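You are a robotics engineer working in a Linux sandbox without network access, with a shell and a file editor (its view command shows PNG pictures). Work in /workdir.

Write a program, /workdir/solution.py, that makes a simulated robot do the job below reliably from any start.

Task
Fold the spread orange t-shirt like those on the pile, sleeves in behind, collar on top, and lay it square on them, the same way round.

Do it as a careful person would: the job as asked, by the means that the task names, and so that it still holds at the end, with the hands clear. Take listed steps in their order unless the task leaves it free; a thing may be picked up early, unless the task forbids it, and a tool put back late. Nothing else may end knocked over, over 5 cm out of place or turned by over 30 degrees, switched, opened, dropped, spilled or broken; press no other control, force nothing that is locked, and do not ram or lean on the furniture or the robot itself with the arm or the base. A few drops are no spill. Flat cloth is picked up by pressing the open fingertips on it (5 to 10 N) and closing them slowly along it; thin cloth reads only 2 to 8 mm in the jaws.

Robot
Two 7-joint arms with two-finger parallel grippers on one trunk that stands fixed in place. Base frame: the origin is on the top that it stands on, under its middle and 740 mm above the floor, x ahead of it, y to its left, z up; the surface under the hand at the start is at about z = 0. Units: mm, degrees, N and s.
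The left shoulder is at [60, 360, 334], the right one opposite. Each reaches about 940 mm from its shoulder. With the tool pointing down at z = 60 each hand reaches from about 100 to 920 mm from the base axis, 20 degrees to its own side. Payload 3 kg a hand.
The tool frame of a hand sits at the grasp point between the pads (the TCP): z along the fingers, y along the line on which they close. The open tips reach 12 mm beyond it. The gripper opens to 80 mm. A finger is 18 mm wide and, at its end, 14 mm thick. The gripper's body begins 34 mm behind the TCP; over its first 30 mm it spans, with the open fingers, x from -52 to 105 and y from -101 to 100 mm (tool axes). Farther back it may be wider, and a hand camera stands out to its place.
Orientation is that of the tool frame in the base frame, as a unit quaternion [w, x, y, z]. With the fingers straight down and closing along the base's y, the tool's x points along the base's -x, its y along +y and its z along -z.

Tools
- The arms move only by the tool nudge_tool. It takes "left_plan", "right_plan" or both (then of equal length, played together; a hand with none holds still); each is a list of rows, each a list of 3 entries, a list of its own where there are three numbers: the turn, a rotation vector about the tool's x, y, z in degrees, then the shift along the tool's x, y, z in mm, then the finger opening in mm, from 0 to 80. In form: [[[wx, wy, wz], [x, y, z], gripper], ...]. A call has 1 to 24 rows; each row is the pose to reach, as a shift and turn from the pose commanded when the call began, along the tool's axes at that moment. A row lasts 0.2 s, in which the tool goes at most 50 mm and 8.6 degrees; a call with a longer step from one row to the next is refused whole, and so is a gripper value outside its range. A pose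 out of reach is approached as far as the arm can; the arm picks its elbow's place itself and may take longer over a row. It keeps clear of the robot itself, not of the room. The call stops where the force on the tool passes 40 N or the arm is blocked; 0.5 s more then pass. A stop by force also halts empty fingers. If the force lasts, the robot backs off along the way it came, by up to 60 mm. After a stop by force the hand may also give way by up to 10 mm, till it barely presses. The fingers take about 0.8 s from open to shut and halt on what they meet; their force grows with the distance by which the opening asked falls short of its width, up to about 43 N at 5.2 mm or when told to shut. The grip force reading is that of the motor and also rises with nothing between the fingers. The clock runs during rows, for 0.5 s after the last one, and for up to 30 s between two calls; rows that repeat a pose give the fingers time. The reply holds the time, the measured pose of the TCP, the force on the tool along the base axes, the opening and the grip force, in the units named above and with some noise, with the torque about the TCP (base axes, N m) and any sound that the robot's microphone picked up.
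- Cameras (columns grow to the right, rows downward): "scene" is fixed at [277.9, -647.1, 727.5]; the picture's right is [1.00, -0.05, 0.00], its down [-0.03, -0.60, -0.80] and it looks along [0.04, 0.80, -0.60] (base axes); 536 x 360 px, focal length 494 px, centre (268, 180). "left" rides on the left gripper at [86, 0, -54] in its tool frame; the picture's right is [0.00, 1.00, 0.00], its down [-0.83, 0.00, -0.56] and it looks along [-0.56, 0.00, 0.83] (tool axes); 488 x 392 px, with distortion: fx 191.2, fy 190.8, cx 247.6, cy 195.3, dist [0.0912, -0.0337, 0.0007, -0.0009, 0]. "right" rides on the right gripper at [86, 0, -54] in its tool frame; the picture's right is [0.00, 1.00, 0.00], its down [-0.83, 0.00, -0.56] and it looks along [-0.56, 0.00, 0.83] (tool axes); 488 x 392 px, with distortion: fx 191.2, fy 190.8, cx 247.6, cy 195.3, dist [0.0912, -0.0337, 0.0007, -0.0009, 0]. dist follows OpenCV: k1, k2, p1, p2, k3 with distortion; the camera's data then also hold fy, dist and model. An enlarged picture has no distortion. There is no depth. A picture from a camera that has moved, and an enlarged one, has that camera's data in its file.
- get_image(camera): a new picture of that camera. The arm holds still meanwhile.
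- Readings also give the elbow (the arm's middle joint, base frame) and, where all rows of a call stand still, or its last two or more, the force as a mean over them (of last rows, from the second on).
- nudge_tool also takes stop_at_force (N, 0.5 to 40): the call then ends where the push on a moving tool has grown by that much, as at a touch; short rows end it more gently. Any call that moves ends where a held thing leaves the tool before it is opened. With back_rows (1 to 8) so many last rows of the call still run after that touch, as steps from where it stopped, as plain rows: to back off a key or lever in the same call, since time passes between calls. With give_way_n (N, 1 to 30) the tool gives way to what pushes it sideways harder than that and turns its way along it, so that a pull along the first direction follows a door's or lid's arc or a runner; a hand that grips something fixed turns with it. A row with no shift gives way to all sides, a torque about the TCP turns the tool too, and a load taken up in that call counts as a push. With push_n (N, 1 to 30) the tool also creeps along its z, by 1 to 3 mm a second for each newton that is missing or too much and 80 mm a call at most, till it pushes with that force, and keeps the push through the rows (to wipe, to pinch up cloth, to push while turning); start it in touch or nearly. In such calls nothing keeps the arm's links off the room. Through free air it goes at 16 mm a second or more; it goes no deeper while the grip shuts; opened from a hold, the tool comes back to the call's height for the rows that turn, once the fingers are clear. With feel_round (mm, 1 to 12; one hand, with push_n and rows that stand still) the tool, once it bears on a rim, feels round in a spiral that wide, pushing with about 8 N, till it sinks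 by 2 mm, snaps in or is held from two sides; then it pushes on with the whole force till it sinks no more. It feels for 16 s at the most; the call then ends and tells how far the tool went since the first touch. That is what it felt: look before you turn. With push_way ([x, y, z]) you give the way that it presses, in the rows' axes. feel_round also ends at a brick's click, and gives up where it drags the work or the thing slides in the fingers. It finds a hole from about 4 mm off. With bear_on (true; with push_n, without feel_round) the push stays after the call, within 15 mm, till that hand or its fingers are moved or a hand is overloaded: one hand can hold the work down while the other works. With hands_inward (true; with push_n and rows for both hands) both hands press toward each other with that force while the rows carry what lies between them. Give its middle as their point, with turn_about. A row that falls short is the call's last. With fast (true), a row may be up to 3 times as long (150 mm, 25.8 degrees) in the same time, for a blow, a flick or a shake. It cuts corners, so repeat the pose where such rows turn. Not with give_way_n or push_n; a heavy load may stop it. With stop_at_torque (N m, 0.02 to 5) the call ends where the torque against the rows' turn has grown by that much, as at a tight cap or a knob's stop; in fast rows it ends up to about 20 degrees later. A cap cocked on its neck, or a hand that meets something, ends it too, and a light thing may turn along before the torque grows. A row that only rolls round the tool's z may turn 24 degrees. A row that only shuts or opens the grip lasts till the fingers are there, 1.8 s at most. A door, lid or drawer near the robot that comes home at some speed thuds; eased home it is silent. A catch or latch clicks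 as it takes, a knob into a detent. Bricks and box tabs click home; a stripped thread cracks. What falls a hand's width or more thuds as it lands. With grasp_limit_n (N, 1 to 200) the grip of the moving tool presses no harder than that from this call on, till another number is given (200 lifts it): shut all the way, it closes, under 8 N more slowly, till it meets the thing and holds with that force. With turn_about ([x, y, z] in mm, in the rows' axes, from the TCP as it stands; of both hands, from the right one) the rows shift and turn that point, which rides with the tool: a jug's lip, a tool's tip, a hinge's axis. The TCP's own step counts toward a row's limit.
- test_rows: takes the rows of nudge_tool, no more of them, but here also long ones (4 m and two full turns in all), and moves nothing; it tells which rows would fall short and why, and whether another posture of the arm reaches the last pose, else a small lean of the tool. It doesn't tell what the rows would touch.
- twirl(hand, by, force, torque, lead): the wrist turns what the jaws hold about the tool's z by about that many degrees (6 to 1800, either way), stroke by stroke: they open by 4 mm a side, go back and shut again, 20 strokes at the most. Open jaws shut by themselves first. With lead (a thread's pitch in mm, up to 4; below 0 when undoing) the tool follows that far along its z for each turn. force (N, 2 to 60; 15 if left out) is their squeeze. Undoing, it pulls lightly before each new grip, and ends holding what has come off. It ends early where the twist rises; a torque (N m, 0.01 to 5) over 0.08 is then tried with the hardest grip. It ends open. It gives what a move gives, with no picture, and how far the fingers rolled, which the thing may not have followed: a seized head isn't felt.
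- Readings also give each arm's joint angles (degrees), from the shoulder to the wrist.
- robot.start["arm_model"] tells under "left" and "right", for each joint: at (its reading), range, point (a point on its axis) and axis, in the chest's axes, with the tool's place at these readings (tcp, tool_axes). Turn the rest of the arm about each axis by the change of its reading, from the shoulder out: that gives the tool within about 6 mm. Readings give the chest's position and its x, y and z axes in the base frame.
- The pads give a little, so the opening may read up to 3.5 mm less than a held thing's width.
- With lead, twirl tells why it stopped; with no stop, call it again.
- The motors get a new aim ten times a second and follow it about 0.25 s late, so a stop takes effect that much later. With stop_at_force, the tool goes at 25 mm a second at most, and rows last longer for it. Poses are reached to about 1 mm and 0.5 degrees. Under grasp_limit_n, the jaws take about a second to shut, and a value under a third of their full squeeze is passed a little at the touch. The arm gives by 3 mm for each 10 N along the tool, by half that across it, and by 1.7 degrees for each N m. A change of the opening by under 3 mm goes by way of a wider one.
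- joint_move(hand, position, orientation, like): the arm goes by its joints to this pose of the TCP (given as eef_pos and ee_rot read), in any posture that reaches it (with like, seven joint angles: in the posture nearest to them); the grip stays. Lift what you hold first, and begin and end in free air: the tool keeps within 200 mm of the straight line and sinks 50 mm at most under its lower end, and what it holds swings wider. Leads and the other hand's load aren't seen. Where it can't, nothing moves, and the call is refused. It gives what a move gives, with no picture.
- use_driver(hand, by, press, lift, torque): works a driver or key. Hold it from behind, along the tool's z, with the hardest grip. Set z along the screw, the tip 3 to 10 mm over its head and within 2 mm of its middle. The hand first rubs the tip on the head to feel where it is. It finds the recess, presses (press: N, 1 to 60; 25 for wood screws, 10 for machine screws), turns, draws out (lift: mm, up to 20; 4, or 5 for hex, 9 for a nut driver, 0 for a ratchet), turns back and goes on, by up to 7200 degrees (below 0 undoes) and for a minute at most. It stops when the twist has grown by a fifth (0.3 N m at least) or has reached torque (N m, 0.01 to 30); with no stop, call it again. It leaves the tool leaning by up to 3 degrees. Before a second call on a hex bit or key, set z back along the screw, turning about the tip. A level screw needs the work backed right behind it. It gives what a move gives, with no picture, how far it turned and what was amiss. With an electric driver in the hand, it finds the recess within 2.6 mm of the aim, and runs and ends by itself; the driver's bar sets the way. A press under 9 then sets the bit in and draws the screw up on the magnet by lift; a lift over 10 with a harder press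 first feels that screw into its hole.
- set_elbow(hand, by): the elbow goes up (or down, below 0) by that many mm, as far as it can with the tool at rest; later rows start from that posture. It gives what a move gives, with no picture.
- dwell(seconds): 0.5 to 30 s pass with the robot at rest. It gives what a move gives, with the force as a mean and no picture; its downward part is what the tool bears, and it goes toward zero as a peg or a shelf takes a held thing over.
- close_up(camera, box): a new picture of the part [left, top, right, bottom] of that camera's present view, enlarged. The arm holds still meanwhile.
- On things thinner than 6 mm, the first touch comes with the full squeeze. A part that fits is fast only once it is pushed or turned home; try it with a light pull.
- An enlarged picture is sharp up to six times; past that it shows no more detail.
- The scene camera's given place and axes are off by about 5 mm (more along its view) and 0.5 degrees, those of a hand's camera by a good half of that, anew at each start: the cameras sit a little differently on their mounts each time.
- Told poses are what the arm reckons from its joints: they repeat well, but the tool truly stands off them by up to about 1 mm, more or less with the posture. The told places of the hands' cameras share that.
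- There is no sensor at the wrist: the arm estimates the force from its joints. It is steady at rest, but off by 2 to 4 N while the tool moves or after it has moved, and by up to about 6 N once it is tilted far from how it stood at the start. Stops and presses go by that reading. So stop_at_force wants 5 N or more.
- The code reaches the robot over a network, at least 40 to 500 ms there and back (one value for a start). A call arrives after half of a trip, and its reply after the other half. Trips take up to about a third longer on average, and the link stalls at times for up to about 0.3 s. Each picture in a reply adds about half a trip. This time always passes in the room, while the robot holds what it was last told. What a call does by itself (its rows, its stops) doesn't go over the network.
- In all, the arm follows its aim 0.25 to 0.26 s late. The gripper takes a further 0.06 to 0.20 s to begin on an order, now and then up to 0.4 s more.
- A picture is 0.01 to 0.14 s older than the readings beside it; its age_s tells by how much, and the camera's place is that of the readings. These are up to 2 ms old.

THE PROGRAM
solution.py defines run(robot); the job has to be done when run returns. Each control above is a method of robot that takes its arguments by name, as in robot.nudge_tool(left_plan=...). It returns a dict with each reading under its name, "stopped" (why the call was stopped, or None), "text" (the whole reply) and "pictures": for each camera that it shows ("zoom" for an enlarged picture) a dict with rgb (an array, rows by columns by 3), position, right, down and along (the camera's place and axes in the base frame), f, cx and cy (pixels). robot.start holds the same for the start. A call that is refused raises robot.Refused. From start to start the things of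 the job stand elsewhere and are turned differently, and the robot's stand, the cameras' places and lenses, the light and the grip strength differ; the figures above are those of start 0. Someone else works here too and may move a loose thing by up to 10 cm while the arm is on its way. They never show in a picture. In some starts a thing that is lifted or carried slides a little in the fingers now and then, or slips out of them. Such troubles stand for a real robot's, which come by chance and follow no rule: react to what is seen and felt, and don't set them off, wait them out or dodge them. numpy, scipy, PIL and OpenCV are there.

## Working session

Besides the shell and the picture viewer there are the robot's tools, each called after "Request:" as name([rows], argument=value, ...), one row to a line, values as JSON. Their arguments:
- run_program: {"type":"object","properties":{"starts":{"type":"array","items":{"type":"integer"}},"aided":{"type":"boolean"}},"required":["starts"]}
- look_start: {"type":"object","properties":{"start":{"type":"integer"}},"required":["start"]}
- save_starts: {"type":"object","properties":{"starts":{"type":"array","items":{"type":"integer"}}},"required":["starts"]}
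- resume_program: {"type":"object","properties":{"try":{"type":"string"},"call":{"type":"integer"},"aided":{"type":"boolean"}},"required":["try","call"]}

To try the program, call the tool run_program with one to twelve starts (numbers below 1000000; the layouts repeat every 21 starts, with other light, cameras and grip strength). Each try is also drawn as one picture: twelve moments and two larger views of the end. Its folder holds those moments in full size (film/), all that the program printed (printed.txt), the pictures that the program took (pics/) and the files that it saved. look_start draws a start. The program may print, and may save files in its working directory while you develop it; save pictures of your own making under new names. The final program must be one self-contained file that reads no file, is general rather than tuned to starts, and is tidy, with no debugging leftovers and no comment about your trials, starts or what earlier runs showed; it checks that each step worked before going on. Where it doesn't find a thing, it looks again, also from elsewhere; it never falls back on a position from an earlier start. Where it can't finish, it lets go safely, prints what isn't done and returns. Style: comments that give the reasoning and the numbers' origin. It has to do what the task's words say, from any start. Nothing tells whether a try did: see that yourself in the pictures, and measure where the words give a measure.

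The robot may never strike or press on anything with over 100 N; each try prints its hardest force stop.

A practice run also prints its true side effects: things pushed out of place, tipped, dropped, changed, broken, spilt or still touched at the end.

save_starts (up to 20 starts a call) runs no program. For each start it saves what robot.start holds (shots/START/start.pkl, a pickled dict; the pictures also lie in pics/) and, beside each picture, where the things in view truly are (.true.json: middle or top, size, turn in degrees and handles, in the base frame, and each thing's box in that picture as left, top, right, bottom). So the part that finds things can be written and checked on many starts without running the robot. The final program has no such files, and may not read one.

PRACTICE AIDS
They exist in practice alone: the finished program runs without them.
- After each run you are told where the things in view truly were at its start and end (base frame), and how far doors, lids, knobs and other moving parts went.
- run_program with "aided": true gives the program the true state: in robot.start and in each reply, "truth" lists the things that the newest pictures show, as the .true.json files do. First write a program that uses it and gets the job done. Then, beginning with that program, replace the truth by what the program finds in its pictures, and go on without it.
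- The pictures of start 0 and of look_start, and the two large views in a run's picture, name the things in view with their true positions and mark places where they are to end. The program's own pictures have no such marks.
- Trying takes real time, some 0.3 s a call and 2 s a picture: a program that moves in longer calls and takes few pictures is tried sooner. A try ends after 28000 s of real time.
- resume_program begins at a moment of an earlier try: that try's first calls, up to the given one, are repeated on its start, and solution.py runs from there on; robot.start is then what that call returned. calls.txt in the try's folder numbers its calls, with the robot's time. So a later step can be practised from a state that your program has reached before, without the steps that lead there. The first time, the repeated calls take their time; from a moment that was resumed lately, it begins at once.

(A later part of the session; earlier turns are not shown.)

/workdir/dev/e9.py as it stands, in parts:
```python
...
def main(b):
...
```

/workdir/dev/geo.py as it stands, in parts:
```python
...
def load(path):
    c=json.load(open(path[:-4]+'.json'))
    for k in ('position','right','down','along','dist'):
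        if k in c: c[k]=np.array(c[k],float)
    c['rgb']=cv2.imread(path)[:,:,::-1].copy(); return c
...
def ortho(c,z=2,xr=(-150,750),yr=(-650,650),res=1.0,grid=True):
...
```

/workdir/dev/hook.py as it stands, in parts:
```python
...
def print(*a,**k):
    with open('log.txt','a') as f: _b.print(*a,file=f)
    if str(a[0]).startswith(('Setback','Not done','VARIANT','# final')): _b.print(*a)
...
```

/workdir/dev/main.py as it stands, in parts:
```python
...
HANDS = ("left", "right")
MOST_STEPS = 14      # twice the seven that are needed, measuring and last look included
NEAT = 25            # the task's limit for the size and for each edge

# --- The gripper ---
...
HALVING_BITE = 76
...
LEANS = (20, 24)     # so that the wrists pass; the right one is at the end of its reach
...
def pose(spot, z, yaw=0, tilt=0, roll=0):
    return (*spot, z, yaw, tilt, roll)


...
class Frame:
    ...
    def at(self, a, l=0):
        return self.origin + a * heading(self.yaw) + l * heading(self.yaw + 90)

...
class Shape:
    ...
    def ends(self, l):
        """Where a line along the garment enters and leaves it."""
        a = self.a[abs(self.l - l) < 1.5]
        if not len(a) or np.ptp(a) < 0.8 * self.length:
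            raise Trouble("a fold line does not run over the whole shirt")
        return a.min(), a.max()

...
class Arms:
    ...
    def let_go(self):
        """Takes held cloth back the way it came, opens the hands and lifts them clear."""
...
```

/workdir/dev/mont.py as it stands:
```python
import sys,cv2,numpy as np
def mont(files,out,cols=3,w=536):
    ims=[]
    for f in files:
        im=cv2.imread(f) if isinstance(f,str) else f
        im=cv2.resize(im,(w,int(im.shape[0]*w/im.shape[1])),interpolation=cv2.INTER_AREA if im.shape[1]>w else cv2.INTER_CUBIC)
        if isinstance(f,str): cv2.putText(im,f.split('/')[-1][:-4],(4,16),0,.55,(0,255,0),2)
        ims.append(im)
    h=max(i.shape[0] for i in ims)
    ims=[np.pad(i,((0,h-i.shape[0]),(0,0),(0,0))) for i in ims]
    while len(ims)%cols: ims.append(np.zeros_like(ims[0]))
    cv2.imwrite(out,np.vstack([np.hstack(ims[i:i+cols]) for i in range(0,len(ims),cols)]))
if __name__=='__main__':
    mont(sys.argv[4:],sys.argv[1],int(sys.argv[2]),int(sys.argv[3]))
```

```bash
cd /workdir; sed -n 330,760p dev/main.py
```

```text
        self.move(self.station() + (0, 0, by, 0, 0, 0), **options)

    def press(self):
        """Creeps down the last few mm, till both hands bear on the cloth."""
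        for _ in range(5):
            self.stay(self.opening, rows=3, push_n=PRESS)
            if min(self.now[hand + "_contact_force"][2] for hand in HANDS) > 0.6 * PRESS:
                return
        raise Trouble("the fingers do not bear on the cloth")

    def pinch(self, least):
        """Picks up a ridge of cloth in each hand; it must read least mm in the jaws."""
        bite = self.opening
        self.press()
        self.stay(0, push_n=PRESS)
        if self.thinnest_hold() < least:
            self.stay(bite, push_n=PRESS)    # opening under pressure spreads the ridge again
            raise Trouble("a pinch holds too little cloth")
        self.trail = [self.station() + (0, 0, 8, 0, 0, 0)]    # the way back ends off the table

    def release(self, opening):
        self.trail = []
        self.stay(opening)

    def let_go(self):
        """Takes held cloth back the way it came, opens the hands and lifts them clear."""
        way_back, self.trail = self.trail[::-1], []
        if way_back:
            with suppress(Trouble, self.robot.Refused):
                self.move(*way_back, exact=False)
        self.release(max(self.opening, 30))
        if self.station()[:, 2].min() < HOVER_Z:
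            with suppress(Trouble, self.robot.Refused):
                self.rise(60, exact=False)


# -------------------------------------------------------------------------- the job

def looking(spot, height, yaw):
    """The hand's pose that puts its camera (at 86, 0, -54 on the tool) over a spot."""
    camera = orientation(yaw, LOOK_TILT, 0).apply([86, 0, -54])
    return pose(spot - camera[:2], height - camera[2], yaw, LOOK_TILT)


def across(frame, a, z, leans=LEANS, gap=HALVING_GAP, pitch=0):
    """Both hands on a line across the garment, gap apart, with their cameras outward.

    The wrists are wider than the gap, so the hands lean away from each other.
    With pitch, the fingers of both point toward the collar's end.
    """
    return np.array([pose(frame.at(a, -gap / 2), z, frame.yaw + 90, -leans[0], -pitch),
                     pose(frame.at(a, gap / 2), z, frame.yaw + 270, -leans[1], pitch)])


class Job:
    def __init__(self, robot):
        self.robot = robot
        self.arms = Arms(robot)
        self.camera_fix = {hand: np.zeros(2) for hand in HANDS}    # turns with the hand
        self.seeming_shift = np.zeros(2)
        self.pile = self.pile_rim = self.pile_top = None
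        self.on_pile = False
        self.left_to_do = "the shirt is not folded"

    # --- Looking ---

    def picture(self, hand):
        return self.robot.get_image(camera=hand)["pictures"][hand]

    def look(self, hand, spot, height, z, yaw=0):
        """Finds the garment nearest to a spot, looking from higher up and aside if need be."""
        spot = np.array(spot, float)
        fix = Frame(np.zeros(2), yaw).at(*self.camera_fix[hand])
        for aside in ((0, 0), (0, 0), (60, -100), (-40, 100)):
            self.arms.move([looking(spot + aside, height, yaw) if name == hand else PARKED[name]
                            for name in HANDS], opening=OPEN)
            picture = self.picture(hand)
            picture = {**picture, "position": np.add(picture["position"], (*fix, 0))}
            garment = nearest(picture, z, spot)
            if garment and garment.whole and garment.logo is not None:
                return garment
            if garment:    # go over the part that shows, as far as the arm reaches
                spot = np.clip(garment.middle, (280, spot[1] - 150), (480, spot[1] + 150))
            height = min(height + 60, 640)    # as high as the arms hold a camera here
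        raise Trouble("a garment is not to be seen whole, with its print on top")

    def check_unmoved(self, shape, z):
        """With the hands above the cloth: does it still lie where it was measured?"""
        shift = drift(self.picture("left"), shape.outline, z)
        # This view is slanted, so thick cloth can seem shifted. A shift that shows
        # again after the shirt was measured afresh is of that kind.
        known, self.seeming_shift = self.seeming_shift, np.zeros(2)
        if min(np.linalg.norm(shift), np.linalg.norm(shift - known)) > MOVED:
            self.seeming_shift = shift
            raise Trouble("the shirt seems to have been moved")

    def calibrate(self, hand, spot, height, z, yaws):
        """Two views, half a turn apart, miss a garment by as much to opposite sides."""
        first, second = (self.look(hand, spot, height, z, yaw).middle for yaw in yaws)
        error = np.array(Frame(second, yaws[0]).local(first)) / 2
        if np.linalg.norm(error) > MOVED:
            raise Trouble("a garment has been moved")
        self.camera_fix[hand] -= error
        return (first + second) / 2

    def survey(self):
        """Corrects both cameras and measures the pile."""
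        self.calibrate("right", OVER_TABLE, TABLE_VIEW, CLOTH_Z, (0, 180))
        spot = self.look("left", OVER_LEFT, PILE_VIEW, 0).middle
        # The outline is taken at the height that the camera itself finds for it, so that
        # the camera's error along its view does not scale the pile.
        self.pile_rim = outline_height(*(self.look("left", spot + (0, aside), PILE_VIEW, 0)
                                         for aside in (-100, 100)))
        if not 0 < self.pile_rim < 150:    # no pile of shirts gives such a height
            raise Trouble("the pile has been moved")
        spot = self.calibrate("left", spot, PILE_VIEW, self.pile_rim, (90, -90))
        self.pile_top = self.pile_rim + 7    # a fold's half thickness, once it bears a load
        self.locate_pile(spot)

    def locate_pile(self, spot):
        garment = self.look("left", spot, PILE_VIEW, self.pile_rim)
        self.pile = Shape(garment, near(garment.far_end(), -180))

    # --- Moving the shirt on the table ---

    def draw_into_place(self, shirt, goal):
        """Drags the spread shirt by the end that leads, since pulled cloth stays flat."""
        # The fingers bear just below the shoulders or above the hem, well inside the sides.
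        a = shirt.length - 57 if shirt.frame.origin[0] < HEM_X + 12 else 45
        l = 0.74 * shirt.widths[0] / 2

        def hands(frame, z):
            return [pose(frame.at(a, side * l), height, frame.yaw)
                    for side, height in zip((1, -1), np.broadcast_to(z, 2))]

        self.arms.move(hands(shirt.frame, HOVER_Z), opening=30)
        self.check_unmoved(shirt, CLOTH_Z)
        self.arms.move(hands(shirt.frame, TOUCH_Z - 2))
        self.arms.press()
        # The pads grip cloth better than the table does, so a light press takes it along.
        self.arms.move(hands(goal, self.arms.station()[:, 2]), step=12, push_n=5)
        self.arms.rise(60)

    def slide(self, shape, goal):
        """Shifts and turns the folded shirt under pressed, wide open fingers at both ends."""
        start = shape.centre()
        # The hands bear 70 mm inside the ends, and the near one stays clear of the post.
        arm = shape.length / 2 - max(70, HEM_X + 30 - shape.frame.origin[0])
        bulge = 25 * abs(goal.yaw - start.yaw) / 90    # keeps a turning end off the far edge

        def hands(share, z):
            frame, z = start.toward(goal, share), np.broadcast_to(z, 2)
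            inward = (bulge * np.sin(np.pi * share), 0)
            return [pose(frame.at(-arm) - inward, z[0], frame.yaw),
                    pose(frame.at(arm) - inward, z[1], frame.yaw + 180)]

        # The right hand makes its half turn high up, where its wrist has room for it.
        ways_in = [GATE if start.yaw > -45 else PARKED["left"], pose((560, -30), 300, 90)]
        self.arms.move(ways_in, hands(0, HOVER_Z), opening=OPEN)
        self.check_unmoved(shape, FOLD_Z)
        self.arms.move(hands(0, TOUCH_Z + 1))
        self.arms.press()
        z = self.arms.station()[:, 2]
        self.arms.move(*[hands(share, z) for share in np.linspace(0, 1, 21)[1:]], push_n=6)
        self.arms.rise(70)

    # --- Folding ---

    def fold_under(self, shape, l, side, draw_taut):
        """Folds under what lies to one side (1 left, -1 right) of the line at l."""
        hem, shoulder = shape.ends(l)
        ends = hem + 15, shoulder - 16     # half a finger's width and a margin inside the edges
        flap = (side * (shape.l - l)).max()

        def hands(inward, z, taut=1.5):
            # The near hand is tilted a little, or its wrist would be at its limit.
            return [pose(shape.frame.at(a + out * taut, l - side * inward), z, shape.frame.yaw, tilt)
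                    for a, out, tilt in zip(ends, (-1, 1), (5, 0))]

        self.arms.move([GATE, pose((560, -60), 300)], hands(0, HOVER_Z, 0), opening=SIDE_BITE)
        self.check_unmoved(shape, CLOTH_Z)
        self.arms.move(hands(0, TOUCH_Z - 2, 0))
        self.arms.pinch(least=EMPTY)
        # Up and inward at 45 degrees, the body peels off the table without being pulled
        # along, till the sleeve hangs free over the spot where its end is to lie.
        self.arms.move(hands(15, 50), hands(flap - 12, flap + 18), step=25)
        # On the way back, the sleeve's end catches on the table and the flap unrolls
        # beneath the body. A little overshoot draws the body smooth, but only in the
        # first fold: in the second it would pull the first one open.
        if draw_taut:
            way = [hands(flap - 49, flap - 9), hands(-5, 32), hands(-18, 24)]
        else:
            way = [hands(flap - 44, flap - 11), hands(5, 36), hands(-3, 28)]
        self.arms.move(*way, step=18)
        self.arms.release(30)
        self.arms.rise(55)

    def halve(self, strip):
        """Lifts the strip by its middle and carries it to the pile's collar end.

        Returns how far apart the hands are.
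        """
        fold = Frame(strip.centre().at(HEM_EXTRA), strip.frame.yaw)
        over = across(fold, 0, HOVER_Z + 20)
        # One hand comes in after the other, so that their bodies never sweep past each other.
        self.arms.move([PARKED["left"], pose(fold.at(0, 110), 300, 110)],
                       [pose(fold.at(-110, -110), 170, 0, -LEANS[0]), over[1]],
                       over, opening=HALVING_BITE)
        self.check_unmoved(strip, FOLD_Z)
        self.arms.move(across(fold, 0, TOUCH_Z + 2))
        self.arms.pinch(least=HALVING_HOLD)
        gap = np.linalg.norm(np.subtract(*self.arms.station()[:, :2])) + TAUT
        height = self.pile_top + strip.length / 2 + 24    # the ends pass over the pile
        self.arms.move(across(fold, 0, 60, gap=gap), across(fold, 0, height, gap=gap), step=25)
        goal = Frame(self.pile.frame.at(self.pile.length - 5), self.pile.frame.yaw)
        self.arms.move(*[across(fold.toward(goal, share), 0, height, gap=gap)
                         for share in np.linspace(0, 1, 21)[1:]])
        return gap

    def follow_pile(self):
        """With the shirt hanging over the pile's collar end: has the pile been moved?"""
        pile = self.pile
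        a, _ = pile.frame.local(np.stack(np.meshgrid(GRID_X, GRID_Y, indexing="ij"), axis=-1))
        unhidden = a < pile.length / 2
        shift = drift(self.picture("left"), pile.outline, self.pile_rim, unhidden)
        if np.linalg.norm(shift) > NEAT:    # this slanted view cannot tell a smaller shift
            pile.frame = Frame(pile.frame.origin + shift, pile.frame.yaw)

    def lay_on_pile(self, half_length, gap):
        """Draws the hanging shirt over the pile's collar edge, which keeps both halves flat."""
        edge, top, height = self.pile.length, self.pile_top, self.arms.station()[0, 2]
        # The ridge in the jaws unrolls by a little less than half the bite when they open.
        end = (edge - half_length + HALVING_BITE) / 2 - 4
        # The right arm reaches that far only if its hand leans more. That swings the
        # cloth about 3 mm toward the left hand, which the path makes up for.
        frame = Frame(self.pile.frame.at(0, 3), self.pile.frame.yaw)
        last = next(((LEANS[0], lean) for lean in range(LEANS[1], 60, 2) if self.arms.reaches(
            "right", across(frame, end - 3, top + 33, (0, lean), gap)[1])), None)
        if last is None:
            raise Trouble("the pile is out of reach")
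        # Slowly, so that the shirt does not swing. The pitch keeps the left wrist far
        # enough from its shoulder.
        self.arms.move(across(frame, edge + 27, height, LEANS, gap, pitch=18), step=12)

        # From here on, lifting the shirt again would only spoil it.
        self.arms.trail, self.on_pile = [], True
        self.left_to_do = "the shirt does not lie neatly on the pile"
        # The ends go down beside the pile. The hands then stay nearer to its edge than the
        # shirt is long, so the ends drape over that edge and come up on it last. Only then
        # does the fold sink to a shirt's thickness; dragged so low, it would shift the pile.
        self.arms.move(across(frame, edge + 20, height - 45, LEANS, gap, pitch=18),
                       across(frame, edge - 100, top + 150, LEANS, gap, pitch=15),
                       across(frame, end + 32, top + 55, last, gap, pitch=3),
                       across(frame, end, top + 46, last, gap),
                       across(frame, end, top + TIPS + 2 * FOLD_Z, last, gap), step=14)
        self.arms.release(50)
        self.arms.move(across(frame, end - 3, top + 100, last, gap))

    def faults(self):
        """What is amiss with the shirt on the pile, or None."""
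        pile = self.pile
        garment = self.look("left", pile.centre().origin, PILE_VIEW, self.pile_rim + 2 * FOLD_Z)
        a, l = pile.frame.local(garment.outline)
        low = np.array([a.min(), l.min() - pile.l.min()])
        high = np.array([a.max() - pile.length, l.max() - pile.l.max()])
        if abs(high - low).max() > NEAT:
            return f"the shirt's size is {abs(high - low).max():.0f} mm off the pile's"
        if abs(np.r_[low, high]).max() > NEAT:
            return f"an edge of the shirt is {abs(np.r_[low, high]).max():.0f} mm off the pile's"
        # The print shows that it lies face up and the same way round as those below it.
        if np.linalg.norm(pile.frame.local(garment.logo) - pile.logo) > NEAT:
            return "the shirt's front does not lie as those on the pile"
        return None

    # --- The order of things ---

    def next_step(self):
        """Looks at the shirt and does what its state calls for."""
        garment = self.look("right", OVER_TABLE, TABLE_VIEW, CLOTH_Z)
        yaw, width = near(garment.far_end() + 180, 0), np.ptp(self.pile.l) - SPREAD
        _, l = Frame(garment.logo, yaw).local(garment.outline)
        # A spread sleeve reaches some 160 mm beyond the fold line.
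        right_open, left_open = np.array([-l.min(), l.max()]) > width / 2 + 2 * NEAT
        shape = Shape(garment, yaw, along=0.5 if right_open == left_open else 0)
        hem, yaw = shape.frame.origin, shape.frame.yaw
        # Unhalved, it is twice as long as the pile; and the right side is folded first.
        if shape.length < 1.8 * self.pile.length or right_open > left_open:
            raise Trouble("the shirt does not lie flat")

        # Each fold follows the shirt as it lies. The bounds on its place are those
        # within which the arms can make that fold.
        if right_open:
            goal = Frame(np.array([HEM_X, np.clip(hem[1], *HEM_Y)]), 0)
            if np.linalg.norm(goal.origin - hem) > 12 or abs(yaw) > 3:
                self.draw_into_place(shape, goal)
            else:
                self.fold_under(shape, ROLL - width / 2, side=-1, draw_taut=True)
        elif left_open:
            goal = Frame(np.array([HEM_X + shape.length / 2, HEM_Y[1]]), 0)
            along, aside = goal.local(shape.centre().origin)
            if abs(along) > 20 or abs(aside) > 50 or abs(yaw) > 8:
                self.slide(shape, goal)
            else:
                self.fold_under(shape, width - ROLL, side=1, draw_taut=False)
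        elif abs(shape.widths - width).max() > 2 * NEAT:
            raise Trouble("the sides are not folded straight")
        elif np.linalg.norm(shape.centre().origin - TURN_AT) > 30 or abs(yaw + 90) > 8:
            self.slide(shape, Frame(TURN_AT, -90))
        else:
            self.left_to_do = "the shirt is not halved and not on the pile"
            self.locate_pile(self.pile.centre().origin)
            gap = self.halve(shape)
            self.follow_pile()
            self.lay_on_pile(shape.length / 2, gap)

    def run(self):
        """Returns what is not done, or None."""
        for _ in range(MOST_STEPS):
            try:
                if self.pile is None:
                    self.survey()
                elif not self.on_pile:
                    self.next_step()
                else:
                    return self.faults()
            except (Trouble, self.robot.Refused) as trouble:
                print(f"Setback: {trouble}.")
                self.arms.let_go()
        return self.left_to_do


def run(robot):
    faults = Job(robot).run()
    print(f"Not done: {faults}." if faults else "The shirt lies folded on the pile.")
```

```bash
cd /workdir; cp dev/main.py dev/main_v3.py
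python3 - <<'EOF'
import re
p='dev/main.py'
s=open(p).read()
old=s[s.index("        # The ridge in the jaws unrolls by a little less"):s.index("        last = next(((LEANS[0], lean)")]
new='''        # The ridge in the jaws unrolls by half the bite when they open.
        frame, end = self.pile.frame, (edge - half_length + HALVING_BITE) / 2
        # The right arm reaches that far only if its hand leans more.
'''
s=s.replace(old,new)
s=s.replace('''            return [pose(shape.frame.at(a + out * taut, l - side * inward), z, shape.frame.yaw, tilt)
                    for a, out, tilt in zip(ends, (-1, 1), (5, 0))]''','''            return [pose(frame.at(a + out * taut, l - side * inward), z, frame.yaw, tilt)
                    for a, out, tilt in zip(ends, (-1, 1), (5, 0))]''')
s=s.replace('''        hem, shoulder = shape.ends(l)
''','''        frame, (hem, shoulder) = shape.frame, shape.ends(l)
''')
open(p,'w').write(s)
EOF
awk 'length>100{print FILENAME": "FNR": "length}' dev/main.py; grep -n "end - 3\|frame, end" dev/main.py; cat dev/tab.py; cat dev/fin.py; cat dev/dbg.py; cat dev/hook.py
```

```text
562:        frame, end = self.pile.frame, (edge - half_length + HALVING_BITE) / 2
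565:            "right", across(frame, end - 3, top + 33, (0, lean), gap)[1])), None)
580:                       across(frame, end + 32, top + 55, last, gap, pitch=3),
581:                       across(frame, end, top + 46, last, gap),
582:                       across(frame, end, top + TIPS + 2 * FOLD_Z, last, gap), step=14)
584:        self.arms.move(across(frame, end - 3, top + 100, last, gap))
import sys,re,numpy as np
for d in sys.argv[1:]:
    L=open(d+'/log.txt').read().split('\n')
    var=[l for l in L if l.startswith('VARIANT')]
    sh=[i for i,l in enumerate(L) if l.startswith('# shape ') and 'yaw -8' in l or l.startswith('# shape ') and 'yaw -9' in l]
    if not sh: print(d[-3:],'no strip',var); continue
    i=sh[-1]; w=re.findall(r'\[(.*?)\]',L[i])[1].replace('.','').split()
    tr=eval('['+re.sub(r'\] ',r'], ',re.sub(r'(\d) \[',r'\1, [',L[i-1].split('right ')[1]))+']') if 'truth' in L[i-1] else None
    rest=L[i:]; p=[l for l in rest if 'rows=1 P' in l][-1]
    ww=re.findall(r' w([\d.]+) g([\d.]+)',p)
    f=[l for l in rest if l.startswith('# final')]
    t=[l for l in rest if 'truth' in l][-1]; t=eval('['+re.sub(r'\] ',r'], ',re.sub(r'(\d) \[',r'\1, [',re.split('right |left ',t)[1]))+']')
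    c=np.array(tr[2])[:,0]-tr[0][0]; e=np.array(t[2])[:,1]-t[0][1]
    print(d[-3:],'strip',w[0],w[4],w[8],'corners',c.astype(int),'->',e.astype(int),'pinch',ww[0][0],ww[1][0],'g',ww[1][1],'top',t[1],'|',f[0][8:].split('rim')[0].replace('. ',' ') if f else '', var[0][8:] if var else '', sum('Setback' in l for l in L) or '')
import sys,glob,cv2,numpy as np
sys.path.insert(0,'/workdir/dev')
from geo import *
from mont import mont
def view(f,z,label=''):
    c=load(f); im=ortho(c,z,(277,597),(286,606),res=1/1.2,grid=False)
    # true pile top outline
    fr=np.radians(1); R=np.array([[np.cos(fr),-np.sin(fr)],[np.sin(fr),np.cos(fr)]])
    P=np.array([[-122,-107.5],[122,-107.5],[122,107.5],[-122,107.5]])@R.T+(437,446)
    q=np.c_[(606-P[:,1])*1.2,(597-P[:,0])*1.2].astype(np.int32)
    cv2.polylines(im,[q],True,(255,0,0),1)
    im=cv2.rotate(im,cv2.ROTATE_180)
    cv2.putText(im,label,(4,16),0,.55,(0,120,0),2)
    return im
if __name__=='__main__':
    ims=[]
    for d in sys.argv[2:]:
        f=sorted(glob.glob(d+'/pics/*_zoom.png'))[:1]
        if not f: f=sorted(glob.glob(d+'/pics/*_left.png'))
        ims.append(view(f[-1],float(sys.argv[1]),d.split('/')[-1]))
    mont(ims,'/workdir/dev/m.png',4 if len(ims)>6 else 3,384)

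_drift=drift
def drift(*a,**k):
    r=_drift(*a,**k); print('# drift',r); return r
_Shape=Shape
class Shape(_Shape):
    def __init__(s,*a,**k):
        super().__init__(*a,**k); print(f'# shape {s.length:.0f} long origin {s.frame.origin.round(1)} yaw {s.frame.yaw:.1f}',s.widths.round()[::3],'logo',s.logo.round())
_faults=Job.faults
def faults(self):
    look=self.look
    def spy(*a,**k):
        g=look(*a,**k); a_,l=self.pile.frame.local(g.outline); s=_Shape(g,self.pile.frame.yaw)
        print('# final a',round(a_.min()),round(a_.max()),'of',round(self.pile.length),'l',round(l.min()),round(l.max()),'yaw',round(s.frame.yaw-self.pile.frame.yaw,1),s.widths.round()[::3],'logo',(self.pile.frame.local(g.logo)-self.pile.logo).round(),f'rim {self.pile_rim:.0f} top {self.pile_top:.0f}')
        return g
    self.look=spy
    return _faults(self)
Job.faults=faults


# ---- development only ----
import time as _time
import builtins as _b
def print(*a,**k):
    with open('log.txt','a') as f: _b.print(*a,file=f)
    if str(a[0]).startswith(('Setback','Not done','VARIANT','# final')): _b.print(*a)
class Spy:
    def __init__(s, robot): s.r = robot; s.start = robot.start; s.Refused = robot.Refused; s.n = 0; s.t0 = _time.time()
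    def __getattr__(s, name):
        f = getattr(s.r, name)
        def g(**k):
            l = f(**k); s.n += 1
            if name == 'nudge_tool':
                print(f"[{s.n}] rows={len(k.get('left_plan') or k.get('right_plan'))} {'P' if 'push_n' in k else ''} t={l['t']} real={_time.time()-s.t0:.0f} {l['stopped'] or ''}",
                      *[f"| {np.round(l[h+'_eef_pos']).astype(int).tolist()} F{l[h+'_contact_force'][2]} w{l[h+'_width']} g{l[h+'_grasp_force']} J{np.round(l[h+'_joint angles']).astype(int).tolist()}" for h in HANDS],
                      *[x for x in l['text'].split('\n') if 'reach' in x or 'sound' in x or 'heard' in x], flush=True)
            elif name in ('get_image', 'close_up'):
                for t in l.get('truth', []):
                    if 'own_corners' in t: print(f'[{s.n}]   truth', k['camera'], *[t[q] for q in ('centre', 'top_z', 'own_corners', 'neck')])
            return l
        return g
_run = run
def run(robot):
    spy = Spy(robot)
    if 'dev_run' in globals(): return dev_run(spy)
    _run(spy)
    spy.close_up(camera='left', box=[150, 10, 350, 240])
    try:
        A=Arms(spy); A.stay(80); l=A.station()[0]
        A.move([l,pose((437,120),200,90,-20)],[l,pose((437,235),112,90,-33)]); spy.close_up(camera='right', box=[114, 180, 374, 262])
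    except Exception as e: print('side view failed',e)
```

```bash
cd /workdir; python3 - <<'EOF'
p='dev/main.py'
s=open(p).read()
s=s.replace('''        """Returns what is not done, or None."""
        for _ in range(MOST_STEPS):
            try:
''','''        """Returns what is not done, or None."""
        setbacks = []
        for _ in range(MOST_STEPS):
            try:
''')
s=s.replace('''                self.arms.let_go()
        return self.left_to_do
''','''                self.arms.let_go()
                setbacks.append(str(trouble))
                if setbacks.count(str(trouble)) == MOST_TRIES:
                    break
        return self.left_to_do
''')
s=s.replace('''MOST_STEPS = 14      # twice the seven that are needed, measuring and last look included
''','''MOST_STEPS = 14      # twice the seven that are needed, measuring and last look included
MOST_TRIES = 4       # a setback that comes this often is no longer chance
''')
open(p,'w').write(s)
EOF
python3 -m pyflakes dev/main.py 2>&1 | head; python3 -c "import ast;ast.parse(open('/workdir/dev/main.py').read())"; cp dev/main.py solution.py; sed -n 555,590p solution.py; ls runs | tail -3
```

```text
python3.13: No module named pyflakes
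        shift = drift(self.picture("left"), pile.outline, self.pile_rim, unhidden)
        if np.linalg.norm(shift) > NEAT:    # this slanted view cannot tell a smaller shift
            pile.frame = Frame(pile.frame.origin + shift, pile.frame.yaw)

    def lay_on_pile(self, half_length, gap):
        """Draws the hanging shirt over the pile's collar edge, which keeps both halves flat."""
        edge, top, height = self.pile.length, self.pile_top, self.arms.station()[0, 2]
        # The ridge in the jaws unrolls by half the bite when they open.
        frame, end = self.pile.frame, (edge - half_length + HALVING_BITE) / 2
        # The right arm reaches that far only if its hand leans more.
        last = next(((LEANS[0], lean) for lean in range(LEANS[1], 60, 2) if self.arms.reaches(
            "right", across(frame, end - 3, top + 33, (0, lean), gap)[1])), None)
        if last is None:
            raise Trouble("the pile is out of reach")
        # Slowly, so that the shirt does not swing. The pitch keeps the left wrist far
        # enough from its shoulder.
        self.arms.move(across(frame, edge + 27, height, LEANS, gap, pitch=18), step=12)

        # From here on, lifting the shirt again would only spoil it.
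        self.arms.trail, self.on_pile = [], True
        self.left_to_do = "the shirt does not lie neatly on the pile"
        # The ends go down beside the pile. The hands then stay nearer to its edge than the
        # shirt is long, so the ends drape over that edge and come up on it last. Only then
        # does the fold sink to a shirt's thickness; dragged so low, it would shift the pile.
        self.arms.move(across(frame, edge + 20, height - 45, LEANS, gap, pitch=18),
                       across(frame, edge - 100, top + 150, LEANS, gap, pitch=15),
                       across(frame, end + 32, top + 55, last, gap, pitch=3),
                       across(frame, end, top + 46, last, gap),
                       across(frame, end, top + TIPS + 2 * FOLD_Z, last, gap), step=14)
        self.arms.release(50)
        self.arms.move(across(frame, end - 3, top + 100, last, gap))

    def faults(self):
        """What is amiss with the shirt on the pile, or None."""
        pile = self.pile
        garment = self.look("left", pile.centre().origin, PILE_VIEW, self.pile_rim + 2 * FOLD_Z)
026_start384
026_start385
026_start386
```

Request:
run_program(starts=[399,400,401,402,403,404,405,406,407,408,409,410], aided=false)

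```text
start 399: the program ran to its end; ended at 158 s after 82 calls; force stops 0; side effects: none; picture: runs/027_start399/film.png
truly, at the start (base frame, mm): spread orange t-shirt middle [355.0, -4.0, 2.0], its own corners (two of the hem, then the upper outer ends) [[80.0, 153.0, 2.0], [113.0, -210.0, 3.0], [507.0, -266.0, 3.0], [456.0, 281.0, 3.0]], the middle of its top edge [578.0, 17.0, 2.0], 100% lying open; folded orange t-shirt middle [437.0, 446.0, 31.0], turned 91.0 degrees
truly, at the end (base frame, mm): spread orange t-shirt middle [448.0, 450.0, 53.0], its own corners (two of the hem, then the upper outer ends) [[313.0, 394.0, 51.0], [326.0, 479.0, 51.0], [399.0, 465.0, 56.0], [414.0, 498.0, 56.0]], the middle of its top edge [331.0, 449.0, 54.0], 27% lying open; folded orange t-shirt middle [437.0, 446.0, 31.0], turned 91.0 degrees; folded orange t-shirt middle [440.0, 442.0, 10.0], turned 89.0 degrees
The shirt lies folded on the pile.

start 400: the program ran to its end; ended at 167 s after 83 calls; force stops 0; side effects: none; picture: runs/027_start400/film.png
truly, at the start (base frame, mm): spread orange t-shirt middle [309.0, -90.0, 2.0], its own corners (two of the hem, then the upper outer ends) [[81.0, 130.0, 2.0], [24.0, -230.0, 3.0], [391.0, -381.0, 3.0], [477.0, 161.0, 3.0]], the middle of its top edge [530.0, -125.0, 2.0], 100% lying open; folded orange t-shirt middle [437.0, 446.0, 31.0], turned 91.0 degrees; folded orange t-shirt middle [440.0, 442.0, 10.0], turned 89.0 degrees
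truly, at the end (base frame, mm): spread orange t-shirt middle [444.0, 447.0, 56.0], its own corners (two of the hem, then the upper outer ends) [[337.0, 409.0, 54.0], [331.0, 476.0, 51.0], [395.0, 490.0, 50.0], [392.0, 449.0, 59.0]], the middle of its top edge [326.0, 449.0, 49.0], 28% lying open
The shirt lies folded on the pile.

start 401: the program ran to its end; ended at 153 s after 85 calls; force stops 0; side effects: none; picture: runs/027_start401/film.png
truly, at the start (base frame, mm): spread orange t-shirt middle [322.0, -18.0, 2.0], its own corners (two of the hem, then the upper outer ends) [[46.0, 138.0, 2.0], [81.0, -225.0, 3.0], [475.0, -279.0, 3.0], [421.0, 267.0, 3.0]], the middle of its top edge [545.0, 4.0, 2.0], 100% lying open; folded orange t-shirt middle [437.0, 446.0, 31.0], turned 91.0 degrees; folded orange t-shirt middle [440.0, 442.0, 10.0], turned 89.0 degrees
truly, at the end (base frame, mm): spread orange t-shirt middle [444.0, 449.0, 53.0], its own corners (two of the hem, then the upper outer ends) [[321.0, 382.0, 51.0], [325.0, 493.0, 49.0], [385.0, 486.0, 50.0], [399.0, 453.0, 48.0]], the middle of its top edge [330.0, 450.0, 48.0], 29% lying open
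Not done: the shirt's size is 30 mm off the pile's.

start 402: the program ran to its end; ended at 166 s after 80 calls; force stops 0; side effects: none; picture: runs/027_start402/film.png
truly, at the start (base frame, mm): spread orange t-shirt middle [376.0, -28.0, 2.0], its own corners (two of the hem, then the upper outer ends) [[99.0, 126.0, 2.0], [137.0, -237.0, 3.0], [531.0, -288.0, 3.0], [473.0, 258.0, 3.0]], the middle of its top edge [599.0, -5.0, 2.0], 100% lying open; folded orange t-shirt middle [437.0, 446.0, 31.0], turned 91.0 degrees; folded orange t-shirt middle [440.0, 442.0, 10.0], turned 89.0 degrees
truly, at the end (base frame, mm): spread orange t-shirt middle [446.0, 445.0, 53.0], its own corners (two of the hem, then the upper outer ends) [[327.0, 368.0, 53.0], [319.0, 476.0, 54.0], [406.0, 412.0, 46.0], [412.0, 466.0, 52.0]], the middle of its top edge [331.0, 455.0, 51.0], 28% lying open; folded orange t-shirt middle [437.0, 446.0, 31.0], turned 91.0 degrees; folded orange t-shirt middle [440.0, 442.0, 10.0], turned 89.0 degrees
The shirt lies folded on the pile.

start 403: the program ran to its end; ended at 176 s after 81 calls; force stops 0; side effects: none; picture: runs/027_start403/film.png
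truly, at the start (base frame, mm): spread orange t-shirt middle [319.0, -55.0, 2.0], its own corners (two of the hem, then the upper outer ends) [[50.0, 112.0, 2.0], [70.0, -252.0, 3.0], [461.0, -322.0, 3.0], [430.0, 226.0, 3.0]], the middle of its top edge [543.0, -43.0, 2.0], 100% lying open
truly, at the end (base frame, mm): spread orange t-shirt middle [445.0, 449.0, 54.0], its own corners (two of the hem, then the upper outer ends) [[307.0, 386.0, 53.0], [320.0, 486.0, 52.0], [393.0, 466.0, 50.0], [414.0, 499.0, 56.0]], the middle of its top edge [328.0, 447.0, 58.0], 27% lying open; folded orange t-shirt middle [437.0, 446.0, 31.0], turned 91.0 degrees; folded orange t-shirt middle [440.0, 442.0, 10.0], turned 89.0 degrees
The shirt lies folded on the pile.

start 404: the program ran to its end; ended at 169 s after 81 calls; force stops 0; side effects: none; picture: runs/027_start404/film.png
truly, at the start (base frame, mm): spread orange t-shirt middle [366.0, -11.0, 2.0], its own corners (two of the hem, then the upper outer ends) [[80.0, 128.0, 2.0], [139.0, -232.0, 3.0], [535.0, -261.0, 3.0], [447.0, 281.0, 3.0]], the middle of its top edge [587.0, 25.0, 2.0], 100% lying open; folded orange t-shirt middle [437.0, 446.0, 31.0], turned 91.0 degrees; folded orange t-shirt middle [440.0, 442.0, 10.0], turned 89.0 degrees
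truly, at the end (base frame, mm): spread orange t-shirt middle [444.0, 448.0, 54.0], its own corners (two of the hem, then the upper outer ends) [[324.0, 420.0, 48.0], [323.0, 483.0, 51.0], [404.0, 436.0, 56.0], [393.0, 472.0, 56.0]], the middle of its top edge [328.0, 449.0, 53.0], 27% lying open; folded orange t-shirt middle [437.0, 446.0, 31.0], turned 91.0 degrees; folded orange t-shirt middle [440.0, 442.0, 10.0], turned 89.0 degrees
The shirt lies folded on the pile.

start 405: the program ran to its end; ended at 152 s after 81 calls; force stops 0; side effects: none; picture: runs/027_start405/film.png
truly, at the start (base frame, mm): spread orange t-shirt middle [311.0, -55.0, 2.0], its own corners (two of the hem, then the upper outer ends) [[57.0, 135.0, 2.0], [46.0, -229.0, 3.0], [429.0, -334.0, 3.0], [446.0, 215.0, 3.0]], the middle of its top edge [535.0, -62.0, 2.0], 100% lying open; folded orange t-shirt middle [437.0, 446.0, 31.0], turned 91.0 degrees; folded orange t-shirt middle [440.0, 442.0, 10.0], turned 89.0 degrees
truly, at the end (base frame, mm): spread orange t-shirt middle [447.0, 445.0, 54.0], its own corners (two of the hem, then the upper outer ends) [[323.0, 403.0, 51.0], [320.0, 480.0, 49.0], [407.0, 451.0, 47.0], [419.0, 456.0, 58.0]], the middle of its top edge [333.0, 444.0, 51.0], 27% lying open; folded orange t-shirt middle [437.0, 446.0, 31.0], turned 91.0 degrees; folded orange t-shirt middle [440.0, 442.0, 10.0], turned 89.0 degrees
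The shirt lies folded on the pile.

start 406: the program ran to its end; ended at 179 s after 81 calls; force stops 0; side effects: none; picture: runs/027_start406/film.png
truly, at the start (base frame, mm): spread orange t-shirt middle [366.0, -12.0, 2.0], its own corners (two of the hem, then the upper outer ends) [[98.0, 158.0, 2.0], [115.0, -206.0, 3.0], [506.0, -280.0, 3.0], [480.0, 268.0, 3.0]], the middle of its top edge [590.0, -1.0, 2.0], 100% lying open
truly, at the end (base frame, mm): spread orange t-shirt middle [447.0, 448.0, 53.0], its own corners (two of the hem, then the upper outer ends) [[316.0, 367.0, 57.0], [319.0, 507.0, 53.0], [403.0, 416.0, 46.0], [416.0, 486.0, 53.0]], the middle of its top edge [333.0, 442.0, 52.0], 28% lying open
Not done: the shirt's size is 25 mm off the pile's.

start 407: the program ran to its end; ended at 168 s after 84 calls; force stops 0; side effects: none; picture: runs/027_start407/film.png
truly, at the start (base frame, mm): spread orange t-shirt middle [307.0, -22.0, 2.0], its own corners (two of the hem, then the upper outer ends) [[49.0, 162.0, 2.0], [46.0, -203.0, 3.0], [432.0, -297.0, 3.0], [436.0, 251.0, 3.0]], the middle of its top edge [531.0, -24.0, 2.0], 100% lying open; folded orange t-shirt middle [437.0, 446.0, 31.0], turned 91.0 degrees
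truly, at the end (base frame, mm): spread orange t-shirt middle [441.0, 453.0, 53.0], its own corners (two of the hem, then the upper outer ends) [[311.0, 393.0, 48.0], [315.0, 501.0, 52.0], [393.0, 441.0, 52.0], [397.0, 476.0, 54.0]], the middle of its top edge [327.0, 462.0, 50.0], 29% lying open; folded orange t-shirt middle [437.0, 446.0, 31.0], turned 91.0 degrees; folded orange t-shirt middle [440.0, 442.0, 10.0], turned 89.0 degrees
The shirt lies folded on the pile.

start 408: the program ran to its end; ended at 180 s after 83 calls; force stops 0; side effects: none; picture: runs/027_start408/film.png
truly, at the start (base frame, mm): spread orange t-shirt middle [302.0, -63.0, 2.0], its own corners (two of the hem, then the upper outer ends) [[60.0, 143.0, 2.0], [27.0, -220.0, 3.0], [403.0, -348.0, 3.0], [454.0, 199.0, 3.0]], the middle of its top edge [525.0, -84.0, 2.0], 100% lying open; folded orange t-shirt middle [437.0, 446.0, 31.0], turned 91.0 degrees; folded orange t-shirt middle [440.0, 442.0, 10.0], turned 89.0 degrees
truly, at the end (base frame, mm): spread orange t-shirt middle [442.0, 449.0, 53.0], its own corners (two of the hem, then the upper outer ends) [[317.0, 385.0, 50.0], [312.0, 496.0, 48.0], [391.0, 451.0, 48.0], [402.0, 433.0, 69.0]], the middle of its top edge [328.0, 447.0, 53.0], 28% lying open; folded orange t-shirt middle [438.0, 446.0, 31.0], turned 91.0 degrees; folded orange t-shirt middle [441.0, 442.0, 10.0], turned 89.0 degrees
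The shirt lies folded on the pile.

start 409: the program ran to its end; ended at 142 s after 84 calls; force stops 0; side effects: none; picture: runs/027_start409/film.png
truly, at the start (base frame, mm): spread orange t-shirt middle [343.0, -13.0, 2.0], its own corners (two of the hem, then the upper outer ends) [[75.0, 157.0, 2.0], [93.0, -207.0, 3.0], [483.0, -280.0, 3.0], [456.0, 268.0, 3.0]], the middle of its top edge [567.0, -2.0, 2.0], 100% lying open
truly, at the end (base frame, mm): spread orange t-shirt middle [450.0, 450.0, 55.0], its own corners (two of the hem, then the upper outer ends) [[326.0, 418.0, 49.0], [323.0, 487.0, 50.0], [401.0, 461.0, 55.0], [406.0, 487.0, 58.0]], the middle of its top edge [331.0, 454.0, 56.0], 28% lying open; folded orange t-shirt middle [437.0, 446.0, 31.0], turned 91.0 degrees; folded orange t-shirt middle [440.0, 442.0, 10.0], turned 89.0 degrees
The shirt lies folded on the pile.

start 410: the program ran to its end; ended at 159 s after 91 calls; force stops 0; side effects: none; picture: runs/027_start410/film.png
truly, at the start (base frame, mm): spread orange t-shirt middle [295.0, -31.0, 2.0], its own corners (two of the hem, then the upper outer ends) [[40.0, 157.0, 2.0], [31.0, -207.0, 3.0], [415.0, -309.0, 3.0], [428.0, 240.0, 3.0]], the middle of its top edge [519.0, -37.0, 2.0], 100% lying open; folded orange t-shirt middle [437.0, 446.0, 31.0], turned 91.0 degrees; folded orange t-shirt middle [440.0, 442.0, 10.0], turned 89.0 degrees
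truly, at the end (base frame, mm): spread orange t-shirt middle [446.0, 447.0, 54.0], its own corners (two of the hem, then the upper outer ends) [[314.0, 369.0, 58.0], [321.0, 485.0, 52.0], [401.0, 448.0, 46.0], [413.0, 497.0, 55.0]], the middle of its top edge [330.0, 449.0, 54.0], 27% lying open; folded orange t-shirt middle [437.0, 446.0, 31.0], turned 91.0 degrees; folded orange t-shirt middle [440.0, 442.0, 10.0], turned 89.0 degrees
Setback: the shirt seems to have been moved.
The shirt lies folded on the pile.
```

```bash
cd /workdir; cmp dev/main.py solution.py && echo same; ls -d runs/027*; python3 dev/fin.py 55 runs/027_start*
```

```text
same
runs/027_start399
runs/027_start400
runs/027_start401
runs/027_start402
runs/027_start403
runs/027_start404
runs/027_start405
runs/027_start406
runs/027_start407
runs/027_start408
runs/027_start409
runs/027_start410
```

View /workdir/dev/m.png

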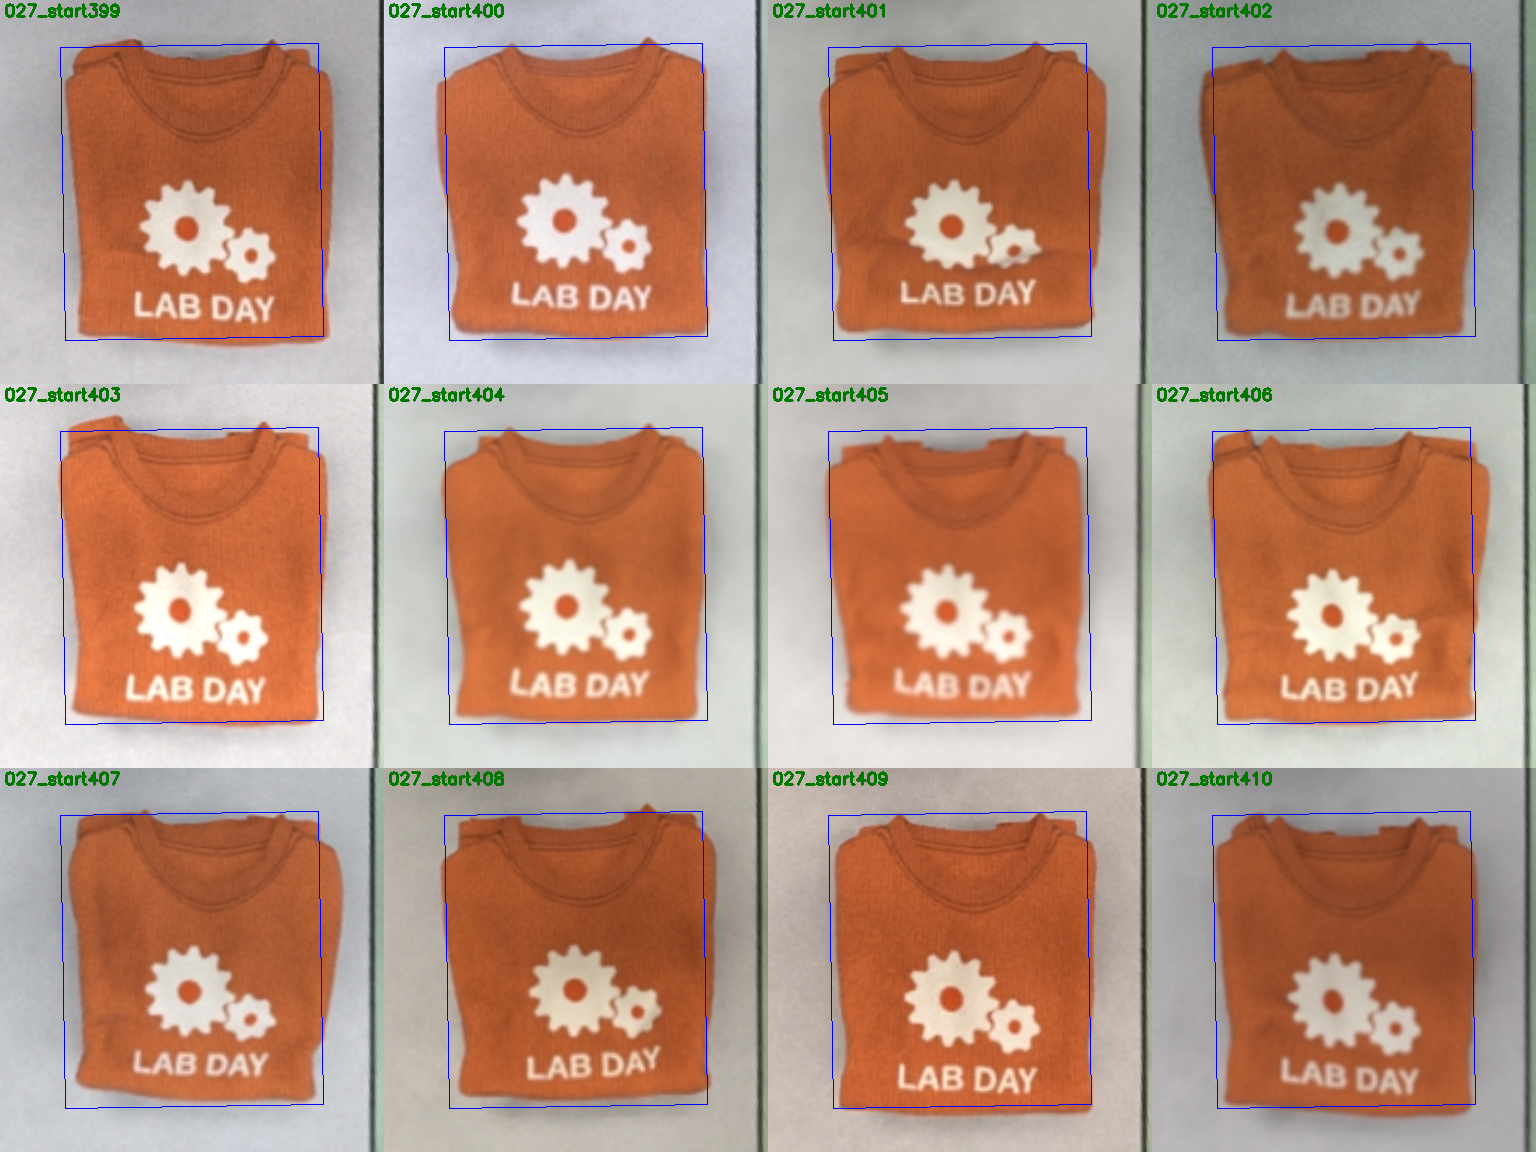

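```bash
cd /workdir; cat > dev/meas.py <<'EOF'
"""measure end state vs true pile box (244 x 215 at 437,446, turned 1 deg) from last left picture"""
import sys,glob,cv2,numpy as np
sys.path.insert(0,'/workdir/dev')
from geo import *
for d in sys.argv[1:]:
    f=sorted(glob.glob(d+'/pics/*_left.png'))[-1]
    c=load(f); res=0.5
    im=ortho(c,52,(277,597),(286,606),res=res,grid=False).astype(np.float32)
    s=(im[...,2]-im[...,1])/(im.sum(2)+20)
    m=(cv2.GaussianBlur(s,(0,0),1)>0.125).astype(np.uint8)
    ct=max(cv2.findContours(m,cv2.RETR_EXTERNAL,cv2.CHAIN_APPROX_NONE)[0],key=cv2.contourArea)[:,0].astype(float)
    P=np.c_[597-ct[:,1]*res,606-ct[:,0]*res]-(437,446)
    t=np.radians(1); x=P@[np.cos(t),np.sin(t)]; y=P@[-np.sin(t),np.cos(t)]
    w=[np.ptp(y[abs(x-a)<1.5]) for a in (-85,-40,0,40,100)]
    r=cv2.minAreaRect(np.c_[x,y].astype(np.float32))
    print(d[-3:],f'size {np.ptp(x):.0f} x {np.ptp(y):.0f} (d {np.ptp(x)-244:+.0f} {np.ptp(y)-215:+.0f}) out: collar {-122-x.min():+.0f} fold {x.max()-122:+.0f} -y {-107.5-y.min():+.0f} +y {y.max()-107.5:+.0f}','widths',np.round(w).astype(int),'minrect',np.round(r[1]),round(r[2],1))
EOF
python3 dev/meas.py runs/027_start*; cat runs/027_start410/printed.txt; ls runs/027_start401 runs/027_start401/film
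```

```text
399 size 258 x 223 (d +14 +8) out: collar +6 fold +8 -y -3 +y +12 widths [223 220 215 210 208] minrect [224. 255.] 88.5
400 size 250 x 224 (d +6 +9) out: collar +5 fold +1 -y +7 +y +3 widths [224 223 218 210 214] minrect [224. 251.] 89.6
401 size 242 x 239 (d -2 +24) out: collar +1 fold -3 -y +7 +y +16 widths [236 236 227 221 214] minrect [241. 239.] 0.5
402 size 246 x 229 (d +2 +14) out: collar +1 fold +1 -y +11 +y +3 widths [228 226 216 207 198] minrect [229. 246.] 89.9
403 size 261 x 224 (d +17 +9) out: collar +13 fold +4 -y +2 +y +7 widths [223 219 211 203 203] minrect [225. 254.] 86.2
404 size 247 x 219 (d +3 +4) out: collar +2 fold +1 -y +2 +y +1 widths [217 216 210 200 199] minrect [247. 219.] 0.2
405 size 238 x 213 (d -6 -2) out: collar -3 fold -2 -y +2 +y -4 widths [211 212 209 199 191] minrect [238. 213.] 0.5
406 size 247 x 235 (d +3 +20) out: collar +0 fold +2 -y +4 +y +16 widths [233 230 219 212 206] minrect [235. 245.] 88.6
407 size 245 x 228 (d +1 +13) out: collar +3 fold -2 -y -7 +y +20 widths [223 224 214 206 196] minrect [229. 241.] 87.2
408 size 246 x 230 (d +2 +15) out: collar +6 fold -4 -y +3 +y +11 widths [228 227 222 212 209] minrect [244. 230.] 2.7
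409 size 253 x 219 (d +9 +4) out: collar +0 fold +9 -y -4 +y +8 widths [218 217 215 211 209] minrect [219. 253.] 89.5
410 size 256 x 218 (d +12 +3) out: collar +1 fold +10 -y -2 +y +5 widths [216 217 213 206 203] minrect [221. 251.] 87.3
Setback: the shirt seems to have been moved.
The shirt lies folded on the pile.
runs/027_start401:
calls.txt
film
film.png
pics
printed.txt
solution.py

runs/027_start401/film:
00_0s.png
01_14s.png
02_27s.png
03_38s.png
04_51s.png
05_65s.png
06_83s.png
07_95s.png
08_107s.png
09_122s.png
10_137s.png
11_153s.png
```

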